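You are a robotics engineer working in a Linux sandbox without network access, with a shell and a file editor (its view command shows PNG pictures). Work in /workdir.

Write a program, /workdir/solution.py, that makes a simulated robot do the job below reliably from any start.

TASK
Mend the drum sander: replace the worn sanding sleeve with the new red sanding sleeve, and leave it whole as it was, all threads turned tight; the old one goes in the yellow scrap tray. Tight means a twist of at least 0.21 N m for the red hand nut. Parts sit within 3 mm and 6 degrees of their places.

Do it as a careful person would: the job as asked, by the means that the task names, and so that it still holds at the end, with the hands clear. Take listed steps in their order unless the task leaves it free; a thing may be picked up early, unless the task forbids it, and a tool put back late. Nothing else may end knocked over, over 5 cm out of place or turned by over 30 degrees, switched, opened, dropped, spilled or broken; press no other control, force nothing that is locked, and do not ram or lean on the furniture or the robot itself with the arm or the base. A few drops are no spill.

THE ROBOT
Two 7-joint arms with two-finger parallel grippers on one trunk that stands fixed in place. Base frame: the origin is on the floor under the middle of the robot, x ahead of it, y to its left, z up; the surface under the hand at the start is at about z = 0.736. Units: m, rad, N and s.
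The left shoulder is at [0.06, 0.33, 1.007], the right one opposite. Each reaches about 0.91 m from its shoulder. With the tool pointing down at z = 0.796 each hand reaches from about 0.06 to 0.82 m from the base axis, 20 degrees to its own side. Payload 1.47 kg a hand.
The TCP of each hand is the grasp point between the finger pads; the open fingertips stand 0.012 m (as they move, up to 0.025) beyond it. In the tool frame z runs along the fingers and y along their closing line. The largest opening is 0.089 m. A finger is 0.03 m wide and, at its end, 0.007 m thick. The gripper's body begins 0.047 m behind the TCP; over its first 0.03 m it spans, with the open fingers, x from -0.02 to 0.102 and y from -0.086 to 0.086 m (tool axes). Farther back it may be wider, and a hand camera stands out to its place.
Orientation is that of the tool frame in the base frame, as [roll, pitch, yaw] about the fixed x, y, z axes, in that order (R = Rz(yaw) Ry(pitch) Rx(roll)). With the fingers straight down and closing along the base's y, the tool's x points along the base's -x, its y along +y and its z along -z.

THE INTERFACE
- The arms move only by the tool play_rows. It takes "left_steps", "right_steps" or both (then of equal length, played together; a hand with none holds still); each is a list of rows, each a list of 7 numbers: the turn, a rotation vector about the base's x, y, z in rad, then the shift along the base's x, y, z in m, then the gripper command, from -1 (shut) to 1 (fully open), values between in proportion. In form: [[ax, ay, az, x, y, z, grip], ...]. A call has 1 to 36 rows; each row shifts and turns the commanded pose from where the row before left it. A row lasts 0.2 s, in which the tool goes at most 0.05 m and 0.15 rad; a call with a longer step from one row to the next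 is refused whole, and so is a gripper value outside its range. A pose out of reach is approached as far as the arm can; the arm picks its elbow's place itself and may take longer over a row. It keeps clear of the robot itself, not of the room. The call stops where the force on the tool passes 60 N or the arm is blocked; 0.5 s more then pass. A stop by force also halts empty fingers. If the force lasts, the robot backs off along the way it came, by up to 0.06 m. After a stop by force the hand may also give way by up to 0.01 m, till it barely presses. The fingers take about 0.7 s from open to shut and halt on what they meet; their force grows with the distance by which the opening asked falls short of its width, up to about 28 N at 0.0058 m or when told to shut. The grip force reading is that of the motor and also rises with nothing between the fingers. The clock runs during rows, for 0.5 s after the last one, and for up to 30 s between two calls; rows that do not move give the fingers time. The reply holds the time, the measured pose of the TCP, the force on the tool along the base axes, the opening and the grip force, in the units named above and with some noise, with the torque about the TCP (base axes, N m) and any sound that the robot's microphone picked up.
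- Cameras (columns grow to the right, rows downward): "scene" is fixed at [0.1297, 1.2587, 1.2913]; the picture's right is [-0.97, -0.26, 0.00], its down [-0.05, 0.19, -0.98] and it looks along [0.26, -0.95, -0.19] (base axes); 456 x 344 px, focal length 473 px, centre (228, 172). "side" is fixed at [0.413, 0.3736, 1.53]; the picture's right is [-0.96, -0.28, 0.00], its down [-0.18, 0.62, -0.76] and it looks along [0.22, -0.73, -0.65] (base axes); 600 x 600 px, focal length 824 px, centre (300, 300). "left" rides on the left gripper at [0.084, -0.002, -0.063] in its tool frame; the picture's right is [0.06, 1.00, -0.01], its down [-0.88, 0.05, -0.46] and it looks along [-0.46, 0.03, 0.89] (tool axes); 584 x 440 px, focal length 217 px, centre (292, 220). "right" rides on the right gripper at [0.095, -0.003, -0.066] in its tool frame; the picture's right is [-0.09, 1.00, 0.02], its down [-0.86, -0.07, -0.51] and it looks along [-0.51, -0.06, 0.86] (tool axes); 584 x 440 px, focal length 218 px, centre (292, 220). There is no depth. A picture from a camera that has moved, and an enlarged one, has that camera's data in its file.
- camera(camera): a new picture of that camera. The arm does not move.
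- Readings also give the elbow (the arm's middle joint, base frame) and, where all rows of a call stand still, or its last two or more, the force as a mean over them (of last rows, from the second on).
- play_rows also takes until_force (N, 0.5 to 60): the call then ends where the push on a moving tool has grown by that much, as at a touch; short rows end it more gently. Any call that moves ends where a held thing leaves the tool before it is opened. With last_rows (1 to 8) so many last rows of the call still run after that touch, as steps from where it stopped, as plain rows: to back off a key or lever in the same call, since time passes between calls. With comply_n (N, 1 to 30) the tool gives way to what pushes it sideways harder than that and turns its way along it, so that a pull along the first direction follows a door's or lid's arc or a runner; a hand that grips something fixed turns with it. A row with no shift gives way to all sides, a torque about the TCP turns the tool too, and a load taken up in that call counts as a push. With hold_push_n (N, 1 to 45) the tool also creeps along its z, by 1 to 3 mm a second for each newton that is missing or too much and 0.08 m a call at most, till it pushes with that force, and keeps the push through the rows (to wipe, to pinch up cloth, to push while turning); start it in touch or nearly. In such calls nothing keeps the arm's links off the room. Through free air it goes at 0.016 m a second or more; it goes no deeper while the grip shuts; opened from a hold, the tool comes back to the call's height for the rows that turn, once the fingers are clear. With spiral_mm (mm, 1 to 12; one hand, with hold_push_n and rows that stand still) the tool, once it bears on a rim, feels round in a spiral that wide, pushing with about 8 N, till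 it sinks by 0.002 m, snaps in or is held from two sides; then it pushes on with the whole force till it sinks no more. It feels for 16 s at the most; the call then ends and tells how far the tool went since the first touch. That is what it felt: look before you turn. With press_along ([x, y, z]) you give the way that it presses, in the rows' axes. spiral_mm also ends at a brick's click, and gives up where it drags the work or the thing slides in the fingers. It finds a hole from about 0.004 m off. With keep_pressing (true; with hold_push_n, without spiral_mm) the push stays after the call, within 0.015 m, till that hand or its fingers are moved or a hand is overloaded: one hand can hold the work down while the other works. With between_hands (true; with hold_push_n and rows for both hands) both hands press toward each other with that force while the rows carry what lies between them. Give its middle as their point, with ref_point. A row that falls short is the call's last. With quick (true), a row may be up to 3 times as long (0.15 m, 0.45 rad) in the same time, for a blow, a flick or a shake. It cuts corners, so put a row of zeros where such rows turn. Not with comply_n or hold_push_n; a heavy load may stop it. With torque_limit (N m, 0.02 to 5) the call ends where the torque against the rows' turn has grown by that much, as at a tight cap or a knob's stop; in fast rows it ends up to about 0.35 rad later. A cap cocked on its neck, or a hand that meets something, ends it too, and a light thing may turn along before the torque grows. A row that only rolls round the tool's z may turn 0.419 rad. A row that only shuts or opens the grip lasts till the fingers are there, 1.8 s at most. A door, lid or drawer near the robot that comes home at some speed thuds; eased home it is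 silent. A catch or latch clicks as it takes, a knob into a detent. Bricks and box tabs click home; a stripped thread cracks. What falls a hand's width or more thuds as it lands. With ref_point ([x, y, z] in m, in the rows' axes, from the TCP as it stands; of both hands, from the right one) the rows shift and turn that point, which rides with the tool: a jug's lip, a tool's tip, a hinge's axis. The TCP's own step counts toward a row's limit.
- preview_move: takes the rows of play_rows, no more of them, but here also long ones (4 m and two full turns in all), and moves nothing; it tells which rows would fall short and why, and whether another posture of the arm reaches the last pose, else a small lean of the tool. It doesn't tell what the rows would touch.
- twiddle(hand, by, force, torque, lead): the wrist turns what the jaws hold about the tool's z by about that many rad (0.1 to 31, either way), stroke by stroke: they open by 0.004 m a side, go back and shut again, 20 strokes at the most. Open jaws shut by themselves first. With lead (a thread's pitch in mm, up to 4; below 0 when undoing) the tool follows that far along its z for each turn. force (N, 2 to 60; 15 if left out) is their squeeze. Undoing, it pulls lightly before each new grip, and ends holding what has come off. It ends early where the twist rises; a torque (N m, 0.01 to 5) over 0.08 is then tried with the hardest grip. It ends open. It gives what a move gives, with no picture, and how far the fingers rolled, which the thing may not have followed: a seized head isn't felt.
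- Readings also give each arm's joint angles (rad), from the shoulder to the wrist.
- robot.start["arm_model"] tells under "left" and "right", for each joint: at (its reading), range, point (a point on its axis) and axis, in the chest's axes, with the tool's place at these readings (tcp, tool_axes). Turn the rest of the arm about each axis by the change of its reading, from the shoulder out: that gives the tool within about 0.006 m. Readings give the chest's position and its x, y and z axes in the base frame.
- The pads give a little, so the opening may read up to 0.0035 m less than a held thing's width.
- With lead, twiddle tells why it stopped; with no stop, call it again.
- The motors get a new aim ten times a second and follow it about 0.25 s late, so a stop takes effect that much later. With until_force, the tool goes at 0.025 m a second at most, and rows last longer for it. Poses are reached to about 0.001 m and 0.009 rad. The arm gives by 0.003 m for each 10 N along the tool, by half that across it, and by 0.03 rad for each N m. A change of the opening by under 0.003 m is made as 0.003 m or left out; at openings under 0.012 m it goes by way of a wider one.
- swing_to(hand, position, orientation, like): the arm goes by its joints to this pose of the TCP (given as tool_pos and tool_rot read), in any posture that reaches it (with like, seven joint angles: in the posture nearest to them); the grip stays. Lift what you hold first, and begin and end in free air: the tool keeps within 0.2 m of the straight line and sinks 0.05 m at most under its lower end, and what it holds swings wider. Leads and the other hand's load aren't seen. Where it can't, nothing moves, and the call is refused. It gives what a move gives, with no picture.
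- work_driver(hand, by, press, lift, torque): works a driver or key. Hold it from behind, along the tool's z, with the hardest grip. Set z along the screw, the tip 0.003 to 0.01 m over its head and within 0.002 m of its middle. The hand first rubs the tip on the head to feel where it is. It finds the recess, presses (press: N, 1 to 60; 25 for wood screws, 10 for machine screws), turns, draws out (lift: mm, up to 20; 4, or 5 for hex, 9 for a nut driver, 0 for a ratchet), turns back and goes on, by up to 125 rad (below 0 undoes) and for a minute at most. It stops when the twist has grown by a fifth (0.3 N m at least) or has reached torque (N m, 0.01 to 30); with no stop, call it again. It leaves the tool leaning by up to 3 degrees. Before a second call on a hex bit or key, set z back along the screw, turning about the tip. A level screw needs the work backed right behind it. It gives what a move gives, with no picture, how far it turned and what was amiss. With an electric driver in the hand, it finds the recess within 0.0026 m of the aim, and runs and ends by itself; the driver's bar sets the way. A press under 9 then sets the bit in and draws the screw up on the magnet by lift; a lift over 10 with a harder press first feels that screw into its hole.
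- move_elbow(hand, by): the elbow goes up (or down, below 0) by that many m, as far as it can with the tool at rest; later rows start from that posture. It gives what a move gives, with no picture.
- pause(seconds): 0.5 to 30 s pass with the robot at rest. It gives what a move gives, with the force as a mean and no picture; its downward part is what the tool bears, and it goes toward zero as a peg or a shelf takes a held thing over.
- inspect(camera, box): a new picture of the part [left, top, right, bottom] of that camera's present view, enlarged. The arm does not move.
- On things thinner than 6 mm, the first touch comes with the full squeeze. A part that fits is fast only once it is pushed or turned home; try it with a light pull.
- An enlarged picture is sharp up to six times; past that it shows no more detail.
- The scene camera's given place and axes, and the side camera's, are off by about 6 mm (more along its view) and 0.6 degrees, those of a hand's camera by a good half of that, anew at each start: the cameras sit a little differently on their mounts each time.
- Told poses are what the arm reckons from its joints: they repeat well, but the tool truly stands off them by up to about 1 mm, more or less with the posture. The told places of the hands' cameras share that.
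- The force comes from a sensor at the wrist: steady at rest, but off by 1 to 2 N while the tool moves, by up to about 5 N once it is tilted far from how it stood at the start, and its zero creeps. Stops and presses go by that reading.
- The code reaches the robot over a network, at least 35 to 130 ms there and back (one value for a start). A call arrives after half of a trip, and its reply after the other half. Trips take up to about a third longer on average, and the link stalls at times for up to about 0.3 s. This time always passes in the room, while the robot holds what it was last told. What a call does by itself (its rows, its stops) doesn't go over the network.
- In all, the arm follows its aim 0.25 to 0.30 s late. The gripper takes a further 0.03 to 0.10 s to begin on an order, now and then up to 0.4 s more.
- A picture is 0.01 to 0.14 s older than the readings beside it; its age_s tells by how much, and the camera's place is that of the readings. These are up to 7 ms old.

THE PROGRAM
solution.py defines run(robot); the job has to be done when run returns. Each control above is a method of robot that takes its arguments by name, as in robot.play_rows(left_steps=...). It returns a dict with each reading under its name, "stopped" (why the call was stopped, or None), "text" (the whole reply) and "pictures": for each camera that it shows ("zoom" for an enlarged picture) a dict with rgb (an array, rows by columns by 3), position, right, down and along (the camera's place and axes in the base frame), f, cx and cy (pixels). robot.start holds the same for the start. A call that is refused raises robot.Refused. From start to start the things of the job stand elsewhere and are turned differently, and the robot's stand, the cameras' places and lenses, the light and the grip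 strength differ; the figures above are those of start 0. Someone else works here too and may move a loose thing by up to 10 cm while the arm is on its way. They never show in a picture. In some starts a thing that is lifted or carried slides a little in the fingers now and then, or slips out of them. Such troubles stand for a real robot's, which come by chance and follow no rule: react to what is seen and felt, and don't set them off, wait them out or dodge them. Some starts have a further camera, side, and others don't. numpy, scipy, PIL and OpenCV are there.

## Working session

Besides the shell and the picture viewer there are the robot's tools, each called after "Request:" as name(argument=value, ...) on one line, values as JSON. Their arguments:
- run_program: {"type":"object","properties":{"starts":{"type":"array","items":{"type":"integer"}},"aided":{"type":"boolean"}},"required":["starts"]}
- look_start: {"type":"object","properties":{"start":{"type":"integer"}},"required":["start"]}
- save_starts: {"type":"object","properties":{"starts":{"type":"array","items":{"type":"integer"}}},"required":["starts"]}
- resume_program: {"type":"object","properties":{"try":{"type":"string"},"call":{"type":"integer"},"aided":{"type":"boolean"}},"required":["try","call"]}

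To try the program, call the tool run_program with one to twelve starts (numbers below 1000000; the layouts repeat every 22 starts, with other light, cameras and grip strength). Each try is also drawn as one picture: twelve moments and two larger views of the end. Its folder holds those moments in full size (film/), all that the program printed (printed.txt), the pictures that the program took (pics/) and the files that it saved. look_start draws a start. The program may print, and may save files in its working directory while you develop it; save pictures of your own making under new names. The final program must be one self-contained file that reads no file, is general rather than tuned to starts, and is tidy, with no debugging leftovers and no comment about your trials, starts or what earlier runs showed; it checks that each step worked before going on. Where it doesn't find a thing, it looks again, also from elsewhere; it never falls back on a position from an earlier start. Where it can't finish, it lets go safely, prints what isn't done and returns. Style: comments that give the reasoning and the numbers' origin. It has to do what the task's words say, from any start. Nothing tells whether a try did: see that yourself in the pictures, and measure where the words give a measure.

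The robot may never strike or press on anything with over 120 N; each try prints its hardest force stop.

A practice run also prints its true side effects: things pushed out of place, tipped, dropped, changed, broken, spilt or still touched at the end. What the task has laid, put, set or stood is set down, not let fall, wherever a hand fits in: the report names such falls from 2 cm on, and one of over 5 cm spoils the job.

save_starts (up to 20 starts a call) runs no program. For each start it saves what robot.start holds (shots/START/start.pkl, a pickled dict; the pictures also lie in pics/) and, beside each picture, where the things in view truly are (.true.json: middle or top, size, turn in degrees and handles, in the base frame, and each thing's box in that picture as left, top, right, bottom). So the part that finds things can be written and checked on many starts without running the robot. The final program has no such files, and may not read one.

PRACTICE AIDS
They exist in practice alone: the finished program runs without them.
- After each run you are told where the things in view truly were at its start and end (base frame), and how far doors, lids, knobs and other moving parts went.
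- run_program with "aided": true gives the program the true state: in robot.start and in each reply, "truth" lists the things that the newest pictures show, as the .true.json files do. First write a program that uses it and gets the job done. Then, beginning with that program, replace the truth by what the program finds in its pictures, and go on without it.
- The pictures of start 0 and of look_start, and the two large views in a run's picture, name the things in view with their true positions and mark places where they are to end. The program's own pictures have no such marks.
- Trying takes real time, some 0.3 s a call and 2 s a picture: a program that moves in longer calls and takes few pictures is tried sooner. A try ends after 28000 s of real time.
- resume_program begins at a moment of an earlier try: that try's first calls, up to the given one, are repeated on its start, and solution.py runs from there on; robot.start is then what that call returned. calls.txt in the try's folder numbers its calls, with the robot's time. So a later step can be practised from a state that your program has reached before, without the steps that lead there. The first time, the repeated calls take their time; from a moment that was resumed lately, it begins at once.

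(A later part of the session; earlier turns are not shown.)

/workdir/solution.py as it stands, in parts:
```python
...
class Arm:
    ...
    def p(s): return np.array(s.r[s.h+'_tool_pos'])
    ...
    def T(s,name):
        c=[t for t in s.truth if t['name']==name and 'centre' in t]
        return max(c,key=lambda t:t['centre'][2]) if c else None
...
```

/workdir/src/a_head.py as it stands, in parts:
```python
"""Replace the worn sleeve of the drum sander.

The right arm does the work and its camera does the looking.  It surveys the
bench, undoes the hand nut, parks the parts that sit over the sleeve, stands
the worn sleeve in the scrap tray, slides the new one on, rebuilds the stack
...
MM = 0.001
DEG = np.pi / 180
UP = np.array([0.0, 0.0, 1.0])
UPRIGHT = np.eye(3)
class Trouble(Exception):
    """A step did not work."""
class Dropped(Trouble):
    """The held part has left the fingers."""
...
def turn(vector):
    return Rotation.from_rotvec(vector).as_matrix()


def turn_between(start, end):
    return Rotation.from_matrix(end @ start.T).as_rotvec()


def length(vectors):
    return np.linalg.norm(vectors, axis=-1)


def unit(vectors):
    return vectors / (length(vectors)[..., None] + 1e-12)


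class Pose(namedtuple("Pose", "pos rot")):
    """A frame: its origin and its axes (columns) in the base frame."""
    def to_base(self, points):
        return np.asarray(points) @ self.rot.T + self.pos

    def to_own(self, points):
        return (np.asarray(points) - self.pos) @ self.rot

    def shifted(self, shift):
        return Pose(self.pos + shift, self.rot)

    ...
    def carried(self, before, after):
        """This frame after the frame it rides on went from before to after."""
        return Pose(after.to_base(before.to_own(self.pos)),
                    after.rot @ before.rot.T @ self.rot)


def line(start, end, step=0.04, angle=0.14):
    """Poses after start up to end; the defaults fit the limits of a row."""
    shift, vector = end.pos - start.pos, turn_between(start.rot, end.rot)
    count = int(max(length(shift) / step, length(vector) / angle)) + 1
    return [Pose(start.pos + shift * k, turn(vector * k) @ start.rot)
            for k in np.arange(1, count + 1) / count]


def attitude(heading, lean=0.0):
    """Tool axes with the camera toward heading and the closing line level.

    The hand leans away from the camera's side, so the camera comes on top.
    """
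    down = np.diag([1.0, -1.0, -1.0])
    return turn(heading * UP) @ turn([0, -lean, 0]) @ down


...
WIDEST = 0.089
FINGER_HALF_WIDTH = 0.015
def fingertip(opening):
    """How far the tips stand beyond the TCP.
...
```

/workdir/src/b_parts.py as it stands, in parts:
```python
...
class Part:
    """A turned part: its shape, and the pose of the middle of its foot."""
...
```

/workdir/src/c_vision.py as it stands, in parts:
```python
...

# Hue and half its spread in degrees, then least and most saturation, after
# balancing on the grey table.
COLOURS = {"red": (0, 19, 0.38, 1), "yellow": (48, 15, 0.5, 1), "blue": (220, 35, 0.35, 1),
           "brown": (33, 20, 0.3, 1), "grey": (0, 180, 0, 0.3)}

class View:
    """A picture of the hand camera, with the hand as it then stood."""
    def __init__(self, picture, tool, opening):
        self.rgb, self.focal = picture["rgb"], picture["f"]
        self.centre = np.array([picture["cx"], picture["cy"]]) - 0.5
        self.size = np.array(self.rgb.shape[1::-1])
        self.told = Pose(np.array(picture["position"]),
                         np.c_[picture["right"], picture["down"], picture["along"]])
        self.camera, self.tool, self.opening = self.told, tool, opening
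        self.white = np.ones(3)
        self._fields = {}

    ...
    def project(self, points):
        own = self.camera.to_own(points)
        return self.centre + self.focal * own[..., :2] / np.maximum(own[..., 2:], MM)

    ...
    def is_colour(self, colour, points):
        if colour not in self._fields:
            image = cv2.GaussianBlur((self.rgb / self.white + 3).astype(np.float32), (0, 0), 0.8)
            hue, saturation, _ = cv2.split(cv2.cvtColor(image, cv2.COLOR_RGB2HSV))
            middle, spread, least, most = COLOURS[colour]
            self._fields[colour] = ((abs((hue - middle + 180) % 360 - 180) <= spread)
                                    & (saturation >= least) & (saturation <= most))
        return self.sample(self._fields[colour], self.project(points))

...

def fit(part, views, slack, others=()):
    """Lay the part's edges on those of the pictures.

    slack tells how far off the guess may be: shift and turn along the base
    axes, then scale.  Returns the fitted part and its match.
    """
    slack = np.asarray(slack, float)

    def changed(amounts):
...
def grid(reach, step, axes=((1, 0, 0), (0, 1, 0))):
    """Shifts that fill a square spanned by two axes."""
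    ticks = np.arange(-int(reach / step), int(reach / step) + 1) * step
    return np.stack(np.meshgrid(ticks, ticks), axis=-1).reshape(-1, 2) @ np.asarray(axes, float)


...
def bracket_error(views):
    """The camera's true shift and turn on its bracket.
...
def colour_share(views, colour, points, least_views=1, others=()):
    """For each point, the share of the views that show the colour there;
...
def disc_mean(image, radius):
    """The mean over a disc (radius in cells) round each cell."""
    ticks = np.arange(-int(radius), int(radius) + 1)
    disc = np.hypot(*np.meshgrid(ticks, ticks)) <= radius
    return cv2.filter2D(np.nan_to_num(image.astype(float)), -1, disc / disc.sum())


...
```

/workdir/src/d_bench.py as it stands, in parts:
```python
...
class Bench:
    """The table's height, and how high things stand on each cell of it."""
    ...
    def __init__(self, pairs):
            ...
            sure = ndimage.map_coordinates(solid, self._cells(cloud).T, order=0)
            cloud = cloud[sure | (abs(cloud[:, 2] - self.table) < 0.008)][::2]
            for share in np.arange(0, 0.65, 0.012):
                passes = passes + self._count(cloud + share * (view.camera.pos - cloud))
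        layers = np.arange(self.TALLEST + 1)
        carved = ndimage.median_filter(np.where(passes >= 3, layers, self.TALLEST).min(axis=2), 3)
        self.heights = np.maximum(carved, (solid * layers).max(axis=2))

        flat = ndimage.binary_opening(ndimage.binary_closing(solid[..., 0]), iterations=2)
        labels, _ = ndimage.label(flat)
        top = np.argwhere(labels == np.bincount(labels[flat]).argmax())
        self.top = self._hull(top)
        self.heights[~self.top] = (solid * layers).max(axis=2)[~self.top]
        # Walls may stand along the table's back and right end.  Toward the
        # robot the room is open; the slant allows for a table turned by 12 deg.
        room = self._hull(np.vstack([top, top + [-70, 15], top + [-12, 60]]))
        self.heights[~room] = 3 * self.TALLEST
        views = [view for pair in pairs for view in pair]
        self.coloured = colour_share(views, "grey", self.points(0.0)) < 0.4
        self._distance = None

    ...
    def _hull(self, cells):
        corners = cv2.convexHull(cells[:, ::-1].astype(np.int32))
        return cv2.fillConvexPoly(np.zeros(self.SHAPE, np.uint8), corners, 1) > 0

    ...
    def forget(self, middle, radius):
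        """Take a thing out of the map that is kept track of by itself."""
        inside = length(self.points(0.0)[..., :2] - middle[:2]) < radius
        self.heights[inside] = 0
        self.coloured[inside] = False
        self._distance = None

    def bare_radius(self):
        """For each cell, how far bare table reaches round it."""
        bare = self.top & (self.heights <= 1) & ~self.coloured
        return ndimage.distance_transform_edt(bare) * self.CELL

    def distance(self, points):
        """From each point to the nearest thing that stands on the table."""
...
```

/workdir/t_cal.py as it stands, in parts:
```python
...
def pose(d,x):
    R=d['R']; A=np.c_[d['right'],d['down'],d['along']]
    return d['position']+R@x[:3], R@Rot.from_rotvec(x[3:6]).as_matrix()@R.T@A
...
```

View /workdir/pics/mont.png

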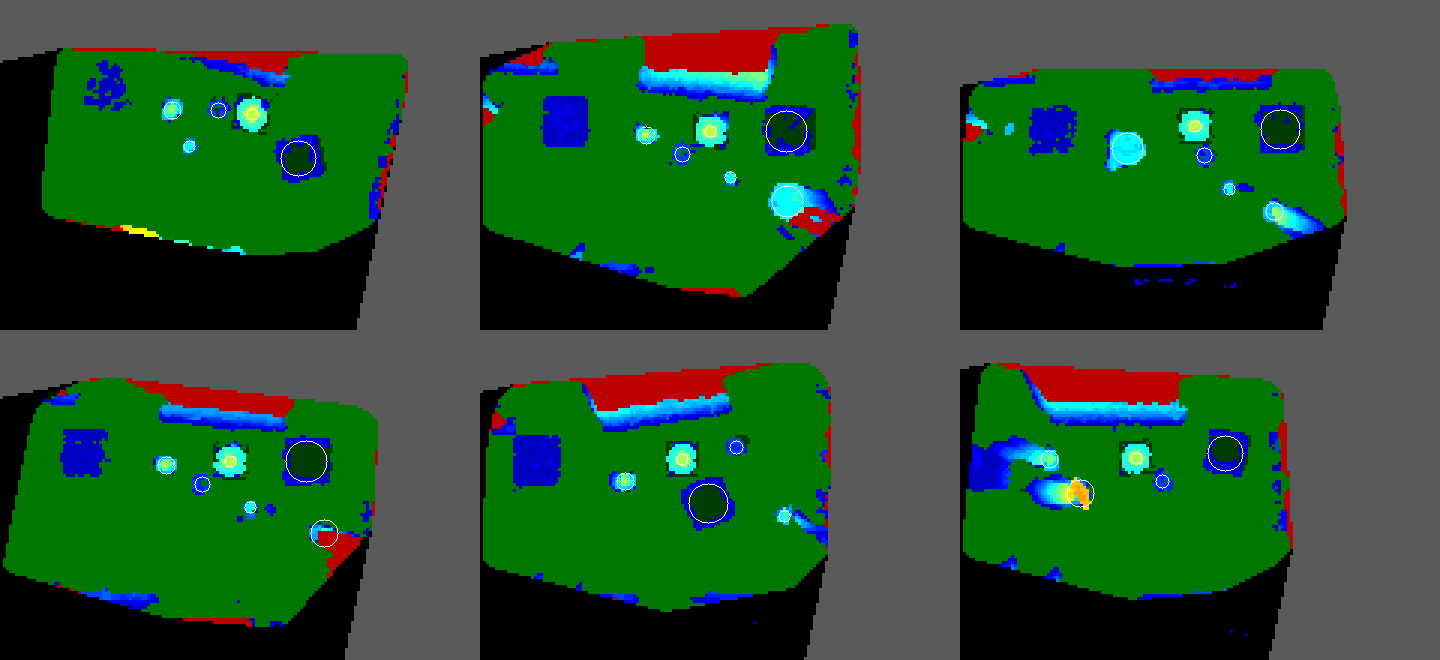

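```bash
cd /workdir && python3 - <<'E'
s=open('src/a_head.py').read()
a=s.index('def line('); b=s.index('def attitude(')
s=s[:a]+'''def heading_of(rot):
    """The compass direction of the camera's side of a tool."""
    return np.arctan2(rot[0, 1], -rot[1, 1])


def line(start, end, step=0.04, angle=0.14):
    """Tool poses after start up to end; the defaults fit the limits of a row.

    The heading never passes 180 degrees, where the wrist has its stop.
    """
    first, last = heading_of(start.rot), heading_of(end.rot)
    shift = end.pos - start.pos
    tilt = turn_between(start.rot, turn((first - last) * UP) @ end.rot)
    whole = length(tilt * [1, 1, 0] + (abs(last - first) + abs(tilt[2])) * UP)
    count = int(max(length(shift) / step, whole / angle)) + 1
    return [Pose(start.pos + shift * k, turn((last - first) * k * UP) @ turn(tilt * k) @ start.rot)
            for k in np.arange(1, count + 1) / count]


def route(stops, **limits):
    return [pose for leg in zip(stops, stops[1:]) for pose in line(*leg, **limits)]


'''+s[b:]
open('src/a_head.py','w').write(s)

s=open('src/c_vision.py').read()
s=s.replace('''            hue, saturation, _ = cv2.split(cv2.cvtColor(image, cv2.COLOR_RGB2HSV))
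            middle, spread, least, most = COLOURS[colour]
            self._fields[colour] = ((abs((hue - middle + 180) % 360 - 180) <= spread)
                                    & (saturation >= least) & (saturation <= most))
''','''            hue, saturation, value = cv2.split(cv2.cvtColor(image, cv2.COLOR_RGB2HSV))
            middle, spread, least, most, darkest = COLOURS[colour]
            self._fields[colour] = ((abs((hue - middle + 180) % 360 - 180) <= spread)
                                    & (saturation >= least) & (saturation <= most)
                                    & (value >= darkest))
''').replace("(self.rgb / self.white + 3)","(self.rgb / self.white + 0.02)")
s=s.replace('''# Hue and half its spread in degrees, then least and most saturation, after
# balancing on the grey table.
COLOURS = {"red": (0, 19, 0.38, 1), "yellow": (48, 15, 0.5, 1), "blue": (220, 35, 0.35, 1),
           "brown": (33, 20, 0.3, 1), "grey": (0, 180, 0, 0.3)}''','''# Hue and half its spread in degrees, least and most saturation and least
# brightness, all with the grey table taken as white.
COLOURS = {"red": (2, 22, 0.36, 1, 0), "yellow": (47, 13, 0.45, 1, 0), "blue": (220, 35, 0.3, 1, 0),
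           "brown": (33, 22, 0.28, 1, 0), "steel": (0, 180, 0, 0.3, 0.15),
           "table": (0, 180, 0, 0.25, 0.4)}''')
s=s.replace("self.white = np.ones(3)","self.white = None")
open('src/c_vision.py','w').write(s)

s=open('src/d_bench.py').read()
a=s.index('        flat = ndimage'); b=s.index('        self._distance = None')
s=s[:a]+'''        # The robot's black stand is as high as the table, so colour counts too.
        views = {view for pair in pairs for view in pair}
        flat = ndimage.binary_closing(solid[..., 0], iterations=2)
        flat &= colour_share(views, "table", self.points(0.0)) > 0.4
        labels, _ = ndimage.label(ndimage.binary_opening(flat, iterations=2))
        self.bare = labels == np.bincount(labels[labels > 0]).argmax()
        top = np.argwhere(self.bare)
        rim = ~ndimage.binary_erosion(self._hull(top), iterations=3)
        self.heights[rim] = (solid * layers).max(axis=2)[rim]
        # Walls may stand along the table's back and right end.  Toward the
        # robot and to the left the room is open; the slants allow for a table
        # turned by 12 degrees.
        room = self._hull(np.vstack([top, top + [-70, 15], top + [-12, 60], top + [-82, 75]]))
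        self.heights[~room] = 3 * self.TALLEST
'''+s[b:]
s=s.replace('''        self.coloured[inside] = False
''','')
s=s.replace('''        bare = self.top & (self.heights <= 1) & ~self.coloured
''','''        bare = ndimage.binary_closing(self.bare) & (self.heights <= 1)
''')
open('src/d_bench.py','w').write(s)
E
cat > src/e_arm.py <<'E'
# ------------------------------------------------------------------- the arm

# Lengths read off robot.start["arm_model"].
SHOULDER = np.array([0.06, -0.33, 1.007])
ARM_LENGTH = 0.645   # shoulder to wrist, nearly stretched
HAND_LENGTH = 0.247  # wrist to TCP, along the tool
WRIST_OFFSET = 0.076  # wrist to the tool's axis


def bearing(point):
    return np.arctan2(point[1] - SHOULDER[1], point[0] - SHOULDER[0])


def spare_reach(tool):
    shoulder = tool.to_own(SHOULDER)
    return ARM_LENGTH - np.hypot(length(shoulder[:2]) - WRIST_OFFSET, shoulder[2] + HAND_LENGTH)


class Arm:
    """One arm: its latest readings and its moves."""

    def __init__(self, robot, side):
        self.robot, self.side = robot, side
        self.asked_opening = WIDEST
        self.least_opening = 0.0  # under this, what was held is gone
        self._read(robot.start)

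    def _read(self, reply):
        def reading(name):
            return np.array(reply[f"{self.side}_{name}"])

        self.tool = Pose(reading("tool_pos"),
                         Rotation.from_euler("xyz", reading("tool_rot")).as_matrix())
        self.force, self.moment = reading("contact_force"), reading("moment")
        self.joints, self.elbow = reading("joint angles"), reading("elbow")
        self.opening = float(reading("gripper_width"))
        if self.opening < self.least_opening:
            self.least_opening = 0.0
            raise Dropped("it slipped out of the fingers")

    def _rows(self, poses):
        grip = 2 * self.asked_opening / WIDEST - 1
        return [[*map(float, turn_between(a.rot, b.rot)), *map(float, b.pos - a.pos), float(grip)]
                for a, b in zip([self.tool] + poses, poses)]

    def play(self, poses, **options):
        """Go through the poses; returns why the arm stopped early, if it did."""
        rows = self._rows(poses)
        for first in range(0, len(rows), 36):
            reply = self.robot.play_rows(**{f"{self.side}_steps": rows[first:first + 36]}, **options)
            self._read(reply)
            if reply["stopped"] or "out of reach" in reply["text"]:
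                return reply["stopped"] or "out of reach"
        return None

    def rest(self, seconds=0.5):
        self._read(self.robot.pause(seconds=seconds))

    def can_follow(self, stops):
        rows = self._rows(route([self.tool] + stops, step=0.3, angle=0.5))
        reply = self.robot.preview_move(**{f"{self.side}_steps": rows[:36]})
        return "fall short" not in reply["text"]

    def go(self, *stops, step=0.04):
        """Move through free air."""
        stop = self.play(route([self.tool, *stops], step=step) + [stops[-1]])
        if stop or length(self.tool.pos - stops[-1].pos) > 0.005:
            self.rest()
            raise Trouble(f"the arm did not get to its goal ({stop})")

    def settle(self, goal):
        """Go to a pose and take out what the joints' steps leave over."""
        self.go(goal, step=0.02)
        for _ in range(4):
            if length((self.tool.pos - goal.pos)[:2]) < 0.3 * MM:
                break
            self.go(goal)

    def feel(self, rise, force=4.0):
        """Go straight up or down until something resists; tells if it did.

        The reading wavers by 1 to 2 N in motion, so a stop only counts if the
        force is still there at rest.
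        """
        goal, before = self.tool.pos[2] + rise, self.force
        for _ in range(4):
            end = self.tool.shifted((goal - self.tool.pos[2]) * UP)
            stop = self.play(line(self.tool, end, step=0.003), until_force=force)
            if not stop:
                return False
            if "force" not in stop:
                self.rest()
                raise Trouble(stop)
            if length(self.force - before) > force / 3:
                break
        return True

    def set_fingers(self, opening):
        self.asked_opening, self.least_opening = min(opening, WIDEST), 0.0
        self.play([self.tool] * 2)

    def raise_elbow(self):
        """Keep the elbow over the line to the hand, away from the wall."""
        angle = bearing(self.tool.to_base([0, 0, -HAND_LENGTH]))
        if abs((self.elbow - SHOULDER) @ [-np.sin(angle), np.cos(angle), 0]) > 0.06:
            self._read(self.robot.move_elbow(hand=self.side, by=0.1))


class Camera:
    """The camera on an arm's hand."""

    def __init__(self, robot, arm):
        self.robot, self.arm = robot, arm
        self.first = View(robot.start["pictures"][arm.side], arm.tool, arm.opening)
        self.place = self.first.tool.to_own(self.first.told.pos)
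        self.error, self.white = np.zeros(6), None

    def _view(self, picture):
        view = View(picture, self.arm.tool, self.arm.opening)
        view.calibrate(self.error)
        view.white = self.white
        return view

    def calibrate(self, views):
        self.error = bracket_error(views)
        # Most of what the hand sees is the grey table.
        self.white = np.median([view.rgb[::4, ::4] for view in views], axis=(0, 1, 2))
        for view in views:
            view.calibrate(self.error)
            view.white = self.white

    def look(self):
        return self._view(self.robot.camera(camera=self.arm.side)["pictures"][self.arm.side])

    def look_closely(self, middle, radius):
        """An enlarged picture of a ball of room."""
        tool, first = self.arm.tool, self.first
        ball = middle + radius * np.vstack([UPRIGHT, -UPRIGHT]) @ tool.rot.T
        pixels = first.project(first.tool.to_base(tool.to_own(ball)))
        half = first.size / 2 * np.clip((np.ptp(pixels, axis=0) / first.size).max(), 1 / 6, 0.9)
        centre = np.clip(pixels.mean(axis=0), half, first.size - half)
        box = [int(edge) for edge in np.r_[centre - half, centre + half]]
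        return self._view(self.robot.inspect(camera=self.arm.side, box=box)["pictures"]["zoom"])


E
cat > src/f_plan.py <<'E'
# ------------------------------------------------------------ keeping clear

class Planner:
    """Picks attitudes and ways that keep the hand clear of everything."""

    WANTED = 0.035  # more room than this earns nothing

    def __init__(self, arm, camera, bench):
        self.arm, self.camera, self.bench = arm, camera, bench

    def _balls(self, tools, opening, load):
        """Balls (middles by tool pose, radii) round hand, wrist and load."""
        half = opening / 2
        balls = [(0, 0, -0.16, 0.05), (0, 0, -0.205, 0.05), (0, 0, -0.25, 0.055),
                 (-0.045, 0, -0.11, 0.03), (0.055, 0, -0.105, 0.018),
                 (*(self.camera.place + [0.006, 0, -0.01]), 0.03)]
        for side in (1, -1):
            balls += [(x, side * (half + 0.005), z, 0.011)
                      for x in (-0.008, 0.008) for z in (0.012, -0.008)]
            balls += [(0, side * (half + 0.018), -0.035, 0.018), (0, side * 0.025, -0.078, 0.03),
                      (0, side * (half + 0.022), -0.06, 0.02), (0, side * 0.015, -0.115, 0.042)]
        if load:
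            balls.append((*self.arm.tool.to_own(load.middle), max(load.radius, load.height / 2)))
        balls = np.array(balls)
        middles = []
        for tool in tools:
            # The wrist lies on the shoulder's side, give or take the elbow's swing.
            shoulder = tool.to_own(SHOULDER)
            angles = np.arctan2(shoulder[1], shoulder[0]) + np.array([-1.2, 0, 1.2])
            wrist = np.c_[WRIST_OFFSET * np.c_[np.cos(angles), np.sin(angles)], [-HAND_LENGTH] * 3]
            middles.append(tool.to_base(np.vstack([balls[:, :3], wrist])))
        return np.array(middles), np.r_[balls[:, 3], [0.06] * 3]

    def room(self, tools, opening, posts, load=None):
        """The least free room at each tool pose.

        posts are the things that are not in the map, as upright cylinders
        (x, y, top, radius).
        """
        middles, radii = self._balls(tools, opening, load)
        room = self.bench.distance(middles)
        for x, y, top, radius in posts:
            beside, over = length(middles[..., :2] - [x, y]) - radius, middles[..., 2] - top
            room = np.minimum(room, np.hypot(beside.clip(0), over.clip(0)))
        return (room - radii).min(axis=1)

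    def merit(self, tools, lift, opening, posts):
        """Room and reach at each pose and lift above it; under 0 is bad."""
        reach = np.array([min(spare_reach(tool), spare_reach(tool.shifted(lift * UP)))
                          for tool in tools])
        room = self.room(tools, opening, posts)
        return np.minimum(np.minimum(room, 3 * reach), self.WANTED)

    def _raised(self, tool, height, inward):
        """The pose at a height, drawn toward the shoulder as far as needed."""
        toward = unit((SHOULDER - tool.pos) * [1, 1, 0])
        tool = tool.shifted(max(0, height - tool.pos[2]) * UP + inward * toward)
        for _ in range(30):
            if spare_reach(tool) > 0.003:
                break
            tool = tool.shifted(0.005 * toward)
        return tool

    def travel(self, goal, posts, load=None, then=()):
        """Go to goal by the shortest roomy way from which the poses in then
        can still be reached."""
        start, ways = self.arm.tool, []
        lowest = max(start.pos[2], goal.pos[2])
        for height in np.arange(lowest, max(self.bench.table + 0.42, lowest + MM), 0.04):
            for first, second in ((0, 0), (0.08, 0), (0, 0.08), (0.08, 0.08), (0.16, 0.16)):
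                stops = [self._raised(start, height, first), self._raised(goal, height, second), goal]
                poses = route([start] + stops, step=0.02)
                room = self.room(poses, self.arm.opening, posts, load)
                crowding = (np.maximum(1 - room / self.WANTED, 0) ** 2).sum()
                ways.append((len(poses) + 25 * crowding, room.min() - min(room[0], room[-1], 0), stops))
        ways = sorted((way for way in ways if way[1] > -0.003), key=lambda way: way[0])
        for _, _, stops in ways[:3]:
            if self.arm.can_follow(stops + list(then)):
                self.arm.go(*stops)
                self.arm.raise_elbow()
                return True
        return False


E
cat > src/g_job.py <<'E'
# ------------------------------------------------------------------- the job

# Heights over the table in mm at scale 1.
SPINDLE = [Ring(7.75, 0, 0, 158.0), Ring(6.0, 0, 158.0, 176.5)]
PITCH = 1.75 * MM  # M12 coarse

# How each part is handled.  seat: its foot over the table, and width: what the
# fingers span (mm at scale 1).  tips: the fingertips over its foot (mm).
# lean: the spindle is too long for the hand to come straight down on the
# flange and the sleeve, so it leans until the palm passes the spindle's end.
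Handling = namedtuple("Handling", "rings colour seat width tips lean")
HANDLING = {
    "hand nut": Handling(NUT, "red", 160.0, 40.5, 5.0, 0),
    "washer": Handling(WASHER, "steel", 154.9, 34.6, 0.8, 0),
    "brush wheel": Handling(WHEEL, "brown", 120.4, 36.7, 21.8, 0),
    "spacer": Handling(SPACER, "brown", 99.9, 27.4, 10.0, 0),
    "flange": Handling(FLANGE, "steel", 91.8, 59.1, 0.5, 39),
    "worn sleeve": Handling(SLEEVE, None, 30.7, 55.9, 39.0, 49),
    "new sleeve": Handling(SLEEVE, "red", 30.7, 55.9, 39.0, 49),
}

GOOD_MATCH = 0.45  # true fits give 0.6 to 0.9, wood grain and shadows up to 0.3
TRAY_RADIUS = 0.062  # of the circle within its rim
SLEEVE_SQUEEZE = 3.0 * MM


class Job:
    """The repair, step by step."""

    def __init__(self, robot):
        self.robot = robot
        self.arm = Arm(robot, "right")
        self.camera = Camera(robot, self.arm)
        self.bench = self.planner = self.tray = None
        self.parts = {name: Part(name, how.rings, how.colour) for name, how in HANDLING.items()}
        self.nut = self.parts["hand nut"]
        self.spindle, self.drum = Part("spindle", SPINDLE), Part("drum", DRUM)
        self.hold = None  # the held part, and the tool's pose that goes with its pose

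    # ---- what is where

    @property
    def load(self):
        """The held part, brought up to the hand's present pose."""
        if not self.hold:
            return None
        part, tool = self.hold
        part.pose = part.pose.carried(tool, self.arm.tool)
        self.hold = part, self.arm.tool
        return part

    @property
    def spindle_top(self):
        return self.spindle.pose.pos[2] + self.spindle.height

    def seat(self, part):
        return self.spindle.pose.pos + HANDLING[part.name].seat * part.mm * UP

    def on_spindle(self, point):
        return length((point - self.spindle.pose.pos)[:2]) < 0.012

    def posts(self, but_at=None):
        """The things of the job as cylinders, but for those at one place."""
        posts = [(*part.middle[:2], part.middle[2] + part.height / 2, part.radius)
                 for part in [*self.parts.values(), self.spindle, self.drum] if part is not self.load]
        # The base plate and the tray, each over its corners.
        posts += [(*self.spindle.middle[:2], self.bench.table + 0.02, 0.08),
                  (*self.tray[:2], self.bench.table + 0.03, 0.09)]
        return [post for post in posts
                if but_at is None or length(np.subtract(post[:2], but_at[:2])) > 0.012]

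    def place_sander(self, foot, scale):
        """Set the whole stack by the point where its axis meets the table."""
        for part in [*self.parts.values(), self.spindle, self.drum]:
            part.scale = scale
        self.spindle.pose = Pose(foot, UPRIGHT)
        for part in list(self.parts.values())[1:-1]:
            part.pose = Pose(self.seat(part), UPRIGHT)
        self.drum.pose = self.parts["worn sleeve"].pose

    # ---- first look

    def camera_at(self, place, heading=0.0, lean=33 * DEG):
        """The tool pose for a camera place; this lean looks straight down."""
        rot = attitude(heading, lean)
        return Pose(place - rot @ self.camera.place, rot)

    def look_along(self, places):
        views = []
        for place in places:
            self.arm.go(place)
            views.append(self.camera.look())
        return views

    def survey(self):
        """Calibrate the camera, map the bench and find the things on it."""
        arm, left = self.arm, Arm(self.robot, "left")
        shift = np.array([0.28, 0.48, 1.2]) - left.tool.pos
        if left.play([left.tool.shifted(shift * k) for k in np.linspace(0, 1, 24)]):
            raise Trouble("the left arm cannot get out of the way")
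        # Bring the camera to the far side the way that unwinds the wrist.
        way = np.sign(arm.joints[6]) * UP
        arm.play([arm.tool.turned(0.14 * k * way, arm.tool.pos) for k in (1, 2)])
        arm.go(Pose(np.array([0.45, -0.24, 1.13]), arm.tool.rot))
        arm.raise_elbow()
        arm.go(Pose(arm.tool.pos, attitude(0.0)))

        # These stations lie before the robot's chest, well over all that
        # stands on the table and inside any wall beside it.
        rows = [self.look_along(self.camera_at([x, y, 1.2]) for x in (0.50, 0.58, 0.66)[::way])
                for y, way in ((-0.26, 1), (-0.08, -1), (0.10, 1))]
        turned = self.look_along(
            self.camera_at([x, y, 1.19], heading * DEG, lean * DEG) for x, y, heading, lean in
            ((0.52, 0.06, 50, 5), (0.50, -0.02, 100, 20), (0.58, -0.16, -40, 5), (0.52, -0.24, -90, 20)))
        views = sum(rows, []) + turned
        self.camera.calibrate(views)
        self.map_bench(rows)
        # One more row to the right, as far as the wall has proved to allow.
        for y in (-0.46, -0.40):
            places = [self.camera_at([x, y, 1.2]) for x in (0.50, 0.58, 0.66)]
            if self.planner.room(places, WIDEST, []).min() > 0.04:
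                arm.go(rows[0][0].tool)
                rows.append(self.look_along(places))
                views += rows[-1]
                self.map_bench(rows)
                break

        self.find_sander(views)
        self.tray = self.find_tray(views, self.bench.points(0.02, split=2), 0.005, least_views=3)
        if self.tray is None:
            raise Trouble("the scrap tray is not in sight")
        self.find_new_sleeve(views)
        self.bench.forget(self.spindle.middle, 0.085)
        self.bench.forget(self.parts["new sleeve"].middle, 0.055)
        self.bench.forget(self.tray, 0.10)

    def map_bench(self, rows):
        rows = [sorted(row, key=lambda view: view.camera.pos[0]) for row in rows]
        self.bench = Bench([pair for row in rows for pair in zip(row, row[1:])])
        self.planner = Planner(self.arm, self.camera, self.bench)

    def red_spots(self, views, height, radius, weight=1.0):
        """The likeliest places of a red thing at a height: only there do all
        the views agree on its colour."""
        points = self.bench.points(height, split=2)
        score = disc_mean(colour_share(views, "red", points, 3), radius / 0.005) * weight
        peaks = np.argwhere((score == ndimage.maximum_filter(score, 9)) & (score > 0.02))
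        return [points[tuple(peak)] for peak in sorted(peaks, key=lambda peak: -score[tuple(peak)])]

    def find_sander(self, views):
        """The sander is the red nut that stands over a blue plate."""
        plate = disc_mean(colour_share(views, "blue", self.bench.points(0.012, split=2), 3), 12)
        guesses = [self.nut.at(Pose(spot - (0.015 + sink) * UP, turn(angle * DEG * UP)), 0.95)
                   for spot in self.red_spots(views, 0.168, 0.018, plate)[:2]
                   for sink in np.arange(-0.012, 0.013, 0.004) for angle in (0, 20, 40)]
        nut, match = fit(best_guess(guesses, views, grid(0.009, 0.0015)), views, [0.003] * 3 + [0, 0, 0.2, 0])
        if match < 0.3:
            raise Trouble("the sander is not in sight")
        self.nut.pose = nut.pose
        self.place_sander(np.r_[nut.pose.pos[:2], self.bench.table], 0.95)

    def find_new_sleeve(self, views):
        sleeve = self.parts["new sleeve"]
        guesses = [sleeve.at(Pose(spot - 0.03 * UP, UPRIGHT))
                   for spot in self.red_spots(views, 0.03, 0.035)[:4]]
        found, match = fit(best_guess(guesses, views, grid(0.024, 0.0015)), views, [0.003] * 3 + [0] * 4)
        if match < 0.35:
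            raise Trouble("the new sleeve is not in sight")
        sleeve.pose = found.pose

    def find_tray(self, views, points, step, least_views=1):
        """The middle of the tray's floor, or None: the disc of its size that
        holds the most yellow and the least of anything else."""
        share = colour_share(views, "yellow", points, least_views, [self.load] if self.hold else [])
        score = disc_mean(2 * share - 1, 1.15 * TRAY_RADIUS / step)
        if score.max() < 0.3:
            return None
        return np.r_[points[np.unravel_index(score.argmax(), score.shape)][:2], self.bench.table + 0.004]

    def measure_sander(self):
        """Fix axis, heights and scale from close by, and from several sides."""
        lean, first, last = self.stroke_range()
        views = []
        for heading in np.linspace(last, first, 5)[[0, 2, 4]]:
            tool = self.grip_pose(self.nut, heading, lean).shifted(0.035 * UP)
            if views:
                self.arm.go(tool)
            elif not self.planner.travel(tool, self.posts()):
                raise Trouble("there is no way to the sander")
            views.append(self.camera.look_closely(self.nut.pose.pos, 0.05))
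        self.arm.rest()
        nut = self.nut
        guesses = [nut.at(Pose(nut.pose.pos + rise * UP, turn(angle * DEG * UP)))
                   for rise in np.arange(-4, 5) * MM for angle in range(0, 60, 10)]
        nut, nut_match = fit(best_guess(guesses, views, grid(3 * MM, MM)), views,
                             [0.003] * 3 + [0, 0, 0.2, 0.03])
        wheel = self.parts["brush wheel"]
        guesses = [wheel.at(Pose(np.r_[nut.pose.pos[:2], nut.pose.pos[2] - drop], UPRIGHT), nut.scale)
                   for drop in np.arange(35, 47) * MM]
        wheel, wheel_match = fit(best_guess(guesses, views, grid(MM, MM), [nut]), views,
                                 [0.003] * 3 + [0, 0, 0, 0.03], [nut])
        if min(nut_match, wheel_match) < 0.4:
            raise Trouble("the sander does not look as expected")
        scale = (nut.scale + wheel.scale) / 2
        table = wheel.pose.pos[2] - HANDLING[wheel.name].seat * scale * MM
        self.nut.pose = nut.pose
        self.place_sander(np.r_[nut.pose.pos[:2], table], scale)
        self.bench.table = table

    # ---- taking

    def opening_for(self, part):
        """Fingers open this far pass the part with 7 mm a side."""
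        return (2 * part.radius if part is self.nut else HANDLING[part.name].width * part.mm) + 0.014

    def grip_pose(self, part, heading, lean):
        """The tool pose that takes an upright part.

        The more the hand leans, the nearer the part's axis runs to the
        fingers' low corner, for only that corner reaches down beside it.
        """
        how, rot = HANDLING[part.name], attitude(heading, lean)
        across = FINGER_HALF_WIDTH * min(1, lean / (20 * DEG))
        height = how.tips * part.mm + (FINGER_HALF_WIDTH - across) * np.sin(lean)
        return Pose(part.pose.pos + height * UP - rot @ [-across, 0, fingertip(how.width * part.mm)], rot)

    def lift_at(self, foot):
        """How far a part at this place has to rise to be free."""
        if self.on_spindle(foot):
            return self.spindle_top + 0.012 - foot[2]
        return self.bench.table + 0.08 - foot[2]

    def headings(self, place, lean):
        """Headings within the wrist's range, and the dislike of each."""
        turns = np.arange(-120, 121, 15) * DEG if lean < 20 * DEG else np.arange(-75, 76, 15) * DEG
        return bearing(place) + turns, 0.004 * abs(turns)

    def lean_for(self, part):
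        """The least lean with which the part can be handled at the spindle."""
        seated, least = part.at(Pose(self.seat(part), UPRIGHT)), HANDLING[part.name].lean * DEG
        for lean in least + np.arange(0, 22, 3) * DEG:
            tool = self.grip_pose(seated, bearing(seated.middle), lean)
            if spare_reach(tool.shifted((self.lift_at(seated.pose.pos) + 0.01) * UP)) > 0.006:
                break
        return lean

    def approach(self, tools, dislikes, foot, opening):
        """Go over the best of these tool poses, and return it."""
        lift = self.lift_at(foot)
        merits = self.planner.merit(tools, lift, opening, self.posts(but_at=foot))
        for best in np.argsort(dislikes - merits)[:8]:
            tool = tools[best]
            if merits[best] > -0.006 and self.planner.travel(
                    tool.shifted(lift * UP), self.posts(), self.load, then=[tool]):
                return tool
        raise Trouble("there is no free way for the hand")

    def approach_part(self, part):
        tools, dislikes, least = [], [], self.lean_for(part)
        for more in np.array([0, 7, 14]) * DEG:
            headings, dislike = self.headings(part.middle, least + more)
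            if part is self.nut:
                headings = self.across_flats(headings)
            tools += [self.grip_pose(part, heading, least + more) for heading in headings]
            dislikes += list(dislike + 0.1 * more)
        return self.approach(tools, np.array(dislikes), part.pose.pos, self.opening_for(part))

    def across_flats(self, heading, rounding=np.round):
        """The nearest heading at which each pad meets two lobes of the nut."""
        lobe = np.arctan2(self.nut.pose.rot[1, 0], self.nut.pose.rot[0, 0])
        return lobe + rounding((heading - lobe) / (60 * DEG)) * 60 * DEG

    def turns_of(self, part):
        """The part as it may be turned about its axis, where that shows."""
        return [part.at(part.pose.turned(angle * DEG * part.axis, part.middle))
                for angle in (range(-30, 30, 10) if part.rings is NUT else [0])]

    def confirm(self, part, reach=0.02):
        """Look whether the part stands about where it is thought to, and
        take over its exact place."""
        view = self.camera.look_closely(part.middle, min(part.radius, 0.03) + reach + 0.015)
        others = [self.spindle]
        guess = best_guess(self.turns_of(part), [view], grid(reach, MM), others)
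        found, match = fit(guess, [view], [0.003, 0.003, 0.0003, 0, 0, 0.2, 0], others)
        if match < GOOD_MATCH:
            return False
        part.pose = found.pose
        return True

    def seek(self, part):
        """Find a part that is not where it was."""
        view = self.camera.look()
        last = np.r_[part.pose.pos[:2], self.bench.table]
        tiles = [guess for spot in last + grid(0.16, 0.04)
                 for guess in self.turns_of(part.at(Pose(spot, UPRIGHT)))]
        part.pose = best_guess(tiles, [view], grid(0.021, MM)).pose
        if not self.confirm(part):
            raise Trouble(f"the {part.name} is nowhere to be seen")

    def take(self, part):
        """Take a part off the spindle or up from where it lies."""
        arm = self.arm
        arm.set_fingers(self.opening_for(part))
        for _ in range(4):
            planned = part.pose.pos
            tool = self.approach_part(part)
            if self.on_spindle(planned) or self.confirm(part):
                if length(part.pose.pos - planned) < 0.008:
                    break
            else:
                self.seek(part)
        else:
            raise Trouble(f"the {part.name} does not stay put")
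        heading, lean = heading_of(tool.rot), np.arccos(np.clip(-tool.rot[2, 2], -1, 1))
        tool = self.grip_pose(part, self.across_flats(heading) if part is self.nut else heading, lean)
        lift = self.lift_at(part.pose.pos)
        arm.settle(tool.shifted(lift * UP))
        self.come_down_on(part, tool)
        self.grasp(part)
        self.rise(lift)

    def come_down_on(self, part, tool):
        """Lower the open fingers round a part.

        The washer and the flange leave no room for error in height, so for
        them the fingertips feel the table, or the washer's face on the hub.
        """
        arm, goal = self.arm, tool.pos[2]
        thin, mounted = part.height < 0.01, self.on_spindle(part.middle)
        if thin and not mounted:
            if not arm.feel(goal - 0.008 - arm.tool.pos[2]) or arm.tool.pos[2] > goal + 0.001:
                raise Trouble(f"the fingers did not find the table beside the {part.name}")
            goal = self.touch_height() + 0.6 * MM + tool.pos[2] - self.lowest_point(tool, 2 * part.radius)
        elif part.name == "washer":
            arm.set_fingers(2 * part.radius - 0.011)
            if not arm.feel(goal - arm.tool.pos[2]):
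                raise Trouble("the washer is not on the spindle")
            goal += self.touch_height() - part.height - part.pose.pos[2]
            arm.go(arm.tool.shifted(0.004 * UP))
            arm.set_fingers(self.opening_for(part))
        if goal > arm.tool.pos[2]:
            arm.play([arm.tool.shifted((goal - arm.tool.pos[2]) * UP)])
        elif arm.feel(goal - arm.tool.pos[2]) and arm.tool.pos[2] > goal + 0.002:
            raise Trouble(f"the fingers met something over the {part.name}")
        for _ in range(3):
            if thin and abs(goal - arm.tool.pos[2]) > 0.3 * MM:
                arm.play([arm.tool.shifted((goal - arm.tool.pos[2]) * UP)])

    @staticmethod
    def lowest_point(tool, opening):
        return tool.to_base([-FINGER_HALF_WIDTH, 0, fingertip(opening)])[2]

    def bear_down(self, force, **options):
        self.arm.play([self.arm.tool] * 5, hold_push_n=force, press_along=[0, 0, -1], **options)

    def touch_height(self):
        """The height of what the fingertips have come down on."""
        self.bear_down(3)
        return self.lowest_point(self.arm.tool, self.arm.opening)

    def grasp(self, part):
        arm, width = self.arm, HANDLING[part.name].width * part.mm
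        arm.set_fingers(width - SLEEVE_SQUEEZE if part.rings is SLEEVE else 0.0)
        if not -4 * MM < arm.opening - width < 1.5 * MM:
            raise Trouble(f"the fingers did not get the {part.name}")
        arm.least_opening = arm.opening - 0.008
        self.hold = part, arm.tool

    def rise(self, lift):
        """Go straight up; a part that catches on the spindle is not forced."""
        goal = self.arm.tool.pos[2] + lift
        for _ in range(3):
            if not self.arm.feel(goal - self.arm.tool.pos[2], force=10):
                return
        raise Trouble("something catches on the way up")

    # ---- putting

    def measure_load(self):
        """See how the part sits in the fingers now; returns the picture."""
        part, tool = self.load, self.arm.tool
        closing = tool.rot[:, 1]
        view = self.camera.look_closely(part.middle, min(part.radius, 0.03) + 0.02)
        centred = part.pose.shifted(-closing * tool.to_own(part.middle)[1])
        # Between two flat pads it can only slide along them and swing.
        guesses = [part.at(centred.turned(swing * DEG * closing, part.middle))
                   for swing in (0, -6, 6, -12, 12, -20, 20)]
        guess = best_guess(guesses, [view], grid(0.012, MM, tool.rot.T[::2]))
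        found, match = fit(guess, [view], [0.003] * 3 + [0.03] * 3 + [0])
        if match < 0.4:
            raise Dropped("it is not to be seen in the fingers")
        part.pose = found.pose
        return view

    def tool_for(self, foot, heading=None):
        """The tool pose that has the held part upright with its foot there."""
        part, tool = self.load, self.arm.tool
        closing = tool.rot[:, 1]
        swing = closing * (np.cross(part.axis, UP) @ closing)
        tool = tool.turned(swing if length(swing) > 1.5 * DEG else np.zeros(3), part.pose.pos)
        if heading is not None:
            tool = tool.turned((heading - heading_of(tool.rot)) * UP, part.pose.pos)
        return tool.shifted(foot - part.pose.pos)

    def ways_to_put(self, foot):
        lean = np.arccos(np.clip(-self.arm.tool.rot[2, 2], -1, 1))
        headings, dislikes = self.headings(foot, lean)
        return [self.tool_for(foot, heading) for heading in headings], dislikes

    def carry_over(self, foot):
        self.approach(*self.ways_to_put(foot), foot, self.opening_for(self.load))

    def release(self):
        part = self.load
        self.hold = None
        self.arm.set_fingers(self.opening_for(part))
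        part.pose = part.pose.turned(np.cross(part.axis, UP), part.pose.pos)
        self.rise(self.lift_at(part.pose.pos))

    def parking_spot(self, part):
        """A bare spot near the sander with room for the part and the hand."""
        spots = self.bench.points(0.0).reshape(-1, 3)
        room = self.bench.bare_radius().ravel()
        for x, y, _, radius in self.posts():
            room = np.minimum(room, length(spots[:, :2] - [x, y]) - radius)
        room -= max(part.radius, self.opening_for(part) / 2 + 0.01)
        # The arm works best some 0.55 m from its shoulder.
        span = length((spots - SHOULDER)[:, :2])
        appeal = (np.minimum(room, 0.035) - 0.05 * length(spots - self.spindle.pose.pos)
                  - 0.3 * np.maximum(abs(span - 0.55) - 0.07, 0))
        options = []
        while len(options) < 10 and room.max() > 0.005:
            best = np.where(room > 0.005, appeal, -np.inf).argmax()
            tools, dislikes = self.ways_to_put(spots[best])
            merits = self.planner.merit(tools, 0.08, self.opening_for(part), self.posts())
            options.append((appeal[best] + (merits - dislikes).max(), best))
            room[length(spots - spots[best]) < 0.04] = 0
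        if not options:
            raise Trouble("there is no free spot on the table")
        return spots[max(options)[1]]

    def set_down(self, foot):
        """Lower the held part, which is over foot, until it stands."""
        part = self.load
        touched = self.arm.feel(foot[2] - 0.012 - part.pose.pos[2], force=3)
        if not touched or self.load.pose.pos[2] > foot[2] + 0.012:
            raise Trouble(f"the {part.name} did not come down where it should")
        part.pose = Pose(np.r_[part.pose.pos[:2], foot[2]], part.pose.rot)
        self.release()
        if not self.confirm(part):
            raise Trouble(f"the {part.name} does not stand where it was put")

    def park(self, part):
        self.measure_load()
        spot = self.parking_spot(part)
        self.carry_over(spot)
        self.set_down(spot)

    def scrap(self, part):
        self.measure_load()
        self.carry_over(self.tray)
        self.set_down(self.tray)

    def line_up(self):
        """Hold the part upright and on the axis, just over the spindle."""
        part = self.load
        for _ in range(4):
            view = self.measure_load()
            if part.rings is SLEEVE:
                # The drum shows through the sleeve, so the camera's errors drop out.
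                guess = best_guess([self.drum], [view], grid(0.004, MM), [part, self.spindle])
                drum, match = fit(guess, [view], [0.003, 0.003, 0.002] + [0] * 4, [part, self.spindle])
                if match > GOOD_MATCH:
                    self.drum.pose = Pose(np.r_[drum.middle[:2], self.drum.pose.pos[2]], UPRIGHT)
            axis = (self.drum if part.rings is SLEEVE else self.spindle).pose.pos
            goal, before = self.tool_for(np.r_[axis[:2], self.spindle_top + 0.008]), self.arm.tool
            self.arm.settle(goal)
            if (length((goal.pos - before.pos)[:2]) < 0.002
                    and length(turn_between(before.rot, goal.rot)) < 3 * DEG):
                return

    def mount(self, part):
        """Slide the held part down the spindle onto its seat."""
        seat = self.seat(part)
        self.measure_load()
        self.carry_over(seat)
        self.line_up()
        for _ in range(4):
            self.arm.feel(seat[2] - 0.004 - self.load.pose.pos[2], force=6)
            self.bear_down(5)
            if self.load.pose.pos[2] < seat[2] + 0.0025:
                break
            self.bear_down(8, spiral_mm=3)
        else:
            raise Trouble(f"the {part.name} does not go down to its seat")
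        part.pose = Pose(seat, UPRIGHT)
        self.release()
        if not self.confirm(part, reach=0.003):
            raise Trouble(f"the {part.name} is not to be seen on its seat")

    # ---- the nut

    def stroke_range(self):
        """The lean, and the headings between which the hand can swing on the nut."""
        middle, best = bearing(self.spindle.middle), (0, 0, 0, 0)
        headings = middle + np.arange(-130, 131, 10) * DEG
        nut = self.nut.at(Pose(self.seat(self.nut), UPRIGHT))
        for lean in np.arange(0, 22, 3) * DEG:
            tools = [self.grip_pose(nut, heading, lean) for heading in headings]
            free = self.planner.merit(tools, 0.042, 0.06, self.posts(but_at=nut.middle)) > 0.008
            for span in ndimage.find_objects(ndimage.label(free)[0]):
                first, last = headings[span][[0, -1]]
                best = max(best, ((last - first + DEG) // (60 * DEG), -lean, first, last))
        if not best[0]:
            raise Trouble("there is no room to turn the nut")
        return -best[1], best[2], best[3]

    def swing(self, angle, rise=0.0, step=0.14, **options):
        """Turn the hand about the spindle, anticlockwise seen from above."""
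        count, tool = int(abs(angle) / step) + 1, self.arm.tool
        return self.arm.play([tool.turned(angle * k * UP, self.spindle.middle).shifted(rise * k * UP)
                              for k in np.arange(1, count + 1) / count], **options)

    def regrip_nut(self, heading, lean):
        """Let go of the nut, swing round it and take it again."""
        nut = self.load or self.nut
        self.hold = None
        self.arm.set_fingers(self.opening_for(nut))
        nut.pose = Pose(np.r_[self.spindle.middle[:2], nut.pose.pos[2]], nut.pose.rot)
        self.arm.settle(self.grip_pose(nut, heading, lean))
        self.grasp(nut)
        nut.pose = Pose(nut.pose.pos, turn(heading_of(self.arm.tool.rot) * UP))

    def undo_nut(self):
        """Unscrew the nut and lift it off."""
        arm, nut = self.arm, self.nut
        lean, first, last = self.stroke_range()
        arm.set_fingers(self.opening_for(nut))
        tool = self.grip_pose(nut, self.across_flats(first - DEG, np.ceil), lean)
        arm.settle(tool.shifted(0.03 * UP))
        self.come_down_on(nut, tool)
        while nut.pose.pos[2] < self.spindle_top + 0.003:
            self.regrip_nut(self.across_flats(first - DEG, np.ceil), lean)
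            angle = last - heading_of(arm.tool.rot)
            if self.swing(angle, PITCH * angle / (2 * np.pi)):
                raise Trouble("the nut does not turn")
            # The thread lets go some 4 mm under the spindle's end.
            if self.load.pose.pos[2] > self.spindle_top - 0.006:
                height = arm.tool.pos[2]
                if not arm.feel(0.006, force=4):
                    self.rise(self.lift_at(self.load.pose.pos))
                    return
                arm.play([arm.tool.shifted((height - arm.tool.pos[2]) * UP)])
        raise Trouble("the nut does not come off")

    def screw_on(self, nut):
        arm, seat = self.arm, self.seat(nut)
        lean, first, last = self.stroke_range()
        self.measure_load()
        self.carry_over(seat)
        self.line_up()
        arm.feel(-0.02)
        self.bear_down(5)
        if self.load.pose.pos[2] > self.spindle_top - 0.002:
            self.bear_down(6, spiral_mm=3)
        push = dict(hold_push_n=4, press_along=[0, 0, -1])
        for _ in range(60):
            angle = first - heading_of(arm.tool.rot)
            rise = PITCH * angle / (2 * np.pi)
            near = self.load.pose.pos[2] + rise < seat[2] + 0.001
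            if self.swing(angle, rise, 0.05 if near else 0.14, torque_limit=0.08, **push):
                break
            self.load
            self.regrip_nut(self.across_flats(last + DEG, np.floor), lean)
        self.load
        self.regrip_nut(self.across_flats(last + DEG, np.floor), lean)
        for _ in range(TEST_STEPS):
            self.swing(-0.04, step=0.02)
            arm.rest()
            if abs(arm.moment[2]) > TEST_TORQUE:
                break
        self.release()

    # ---- the whole

    def mend(self):
        parts = self.parts
        self.survey()
        self.measure_sander()
        self.undo_nut()
        self.park(self.nut)
        for name in ("washer", "brush wheel", "spacer", "flange"):
            self.take(parts[name])
            self.park(parts[name])
        self.take(parts["worn sleeve"])
        self.scrap(parts["worn sleeve"])
        for name in ("new sleeve", "flange", "spacer", "brush wheel", "washer"):
            self.take(parts[name])
            self.mount(parts[name])
        self.take(self.nut)
        self.screw_on(self.nut)


TEST_STEPS, TEST_TORQUE = 30, 0.35


def run(robot):
    Job(robot).mend()
E
python3 - <<'E'
s=open('/workdir/src/c_vision.py').read()
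s=s.replace('''def fit(part, views''','''def best_guess(guesses, views, shifts, others=()):
    """Of all the guesses at all the shifts, the one that matches best."""
    if not guesses:
        raise Trouble("nothing of the right colour is in sight")
    scores = np.array([sum(view.match(guess, shifts, others) for view in views) for guess in guesses])
    guess, shift = np.unravel_index(scores.argmax(), scores.shape)
    return guesses[guess].at(guesses[guess].pose.shifted(shifts[shift]))


def fit(part, views''')
open('/workdir/src/c_vision.py','w').write(s)
E
cat > dev_tail.py <<'E'


# ======== development logging (not part of the final program)
import pickle as _pk, time as _tm, traceback as _tb, sys as _sys
np.set_printoptions(precision=1, suppress=True, linewidth=220)
_LOG = []; _REC = dict(views=[], fits=[]); _ST = dict(truth=None, n=0, t=0)
_NAMES = {'hand nut': 'red hand nut', 'washer': 'thick washer', 'brush wheel': 'small brush wheel', 'spacer': 'brass spacer', 'flange': 'steel flange', 'worn sleeve': 'worn sanding sleeve', 'new sleeve': 'red sanding sleeve', 'drum': 'rubber drum'}
def _log(*a): _LOG.append(' '.join(str(x) for x in a))
def _where():
    f = _sys._getframe(2); n = []
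    while f:
        if f.f_globals is globals() and f.f_code.co_name[0] not in '_<' and f.f_code.co_name not in ('run', 'mend', 'play'): n.append(f.f_code.co_name)
        f = f.f_back
    return '>'.join(n[::-1][-4:])
class _Proxy:
    def __init__(s, r): s._r = r; s.start = r.start; s.Refused = r.Refused
    def __getattr__(s, name):
        def _call(**k):
            r = getattr(s._r, name)(**k); _ST['n'] += 1
            if r.get('truth') and r.get('pictures'): _ST['truth'] = r['truth']
            o = ' '.join('%s=%s' % (a[:9], b) for a, b in k.items() if not a.endswith('steps') and a not in ('press_along', 'camera', 'box', 'hand'))
            ex = [l[:130] for l in r['text'].split('\n') if l and not l.startswith(('left', 'right_', 'chest', 'time', 'right joints', 'truth', 'picture'))]
            if name == 'preview_move':
                if 'fall short' in r['text']: _log('  #%d preview' % _ST['n'], _where(), r['text'][:200].replace('\n', ' '))
            elif 'right_tool_pos' in r:
                R = Rotation.from_euler('xyz', r['right_tool_rot']).as_matrix(); _ST['t'] = r['time']
                _log('  #%d t%.0f' % (_ST['n'], r['time']), _where(), o, 'p', np.array(r['right_tool_pos']) * 1000, 'h%.0f l%.0f' % (heading_of(R) / DEG, np.arccos(min(1, -R[2, 2])) / DEG), 'F', np.array(r['right_contact_force']), 'Mz %.3f' % r['right_moment'][2], 'w%.1f g%.0f' % (r['right_gripper_width'] * 1000, r['right_grasp_force']), 'q', np.array(r['right_joint angles'])[[2, 4, 5, 6]], 'ey%.2f' % r['right_elbow'][1], *ex)
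            return r
        return _call
_view0 = Camera._view
def _view(self, picture):
    v = _view0(self, picture); v.truth = _ST['truth']; v.idx = len(_REC['views'])
    _REC['views'].append(dict(pic={**picture, 'rgb': cv2.imencode('.png', picture['rgb'])[1]}, tool=tuple(v.tool), w=v.opening, truth=v.truth, n=_ST['n'], where=_where())); return v
Camera._view = _view
_fit0 = fit
def fit(part, views, *a, **k):
    q, m = _fit0(part, views, *a, **k); e = ''; T = [t for v in views for t in (v.truth or []) if t['name'] == _NAMES.get(part.name) and 'centre' in t]
    t = min(T, key=lambda t: length(q.middle - t['centre'])) if T else None
    if t: e = 'ERR %s true tilt %s size %s' % ((q.middle - t['centre']) * 1000, t.get('tilt'), t['size'])
    _log('FIT', _where(), part.name, 'v%d' % views[-1].idx, 'm%.2f' % m, q.middle * 1000, 'tilt', q.axis[:2] / DEG, 's%.3f' % q.scale, e)
    _REC['fits'].append(dict(name=part.name, views=[v.idx for v in views], pose=tuple(q.pose), scale=q.scale, m=m, where=_where(), truth=t)); return q, m
_run0 = run; _init0 = Job.__init__; _print0 = print
def print(*a): _log('SAY', *a); _print0(*a)
def _init(self, robot): _ST['job'] = self; _init0(self, robot)
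Job.__init__ = _init
def run(robot):
    t0 = _tm.time(); c0 = _tm.process_time()
    try: _run0(_Proxy(robot))
    except Exception as e: _log(_tb.format_exc()); print('EXC', repr(e)[:200])
    finally:
        j = _ST['job']; _REC.update(error=j.camera.error, white=j.camera.white, scale=j.spindle.scale, tray=j.tray, parts={n: tuple(p.pose) for n, p in j.parts.items() if p.pose})
        if j.bench: _REC.update(heights=j.bench.heights, bare=j.bench.bare, table=j.bench.table)
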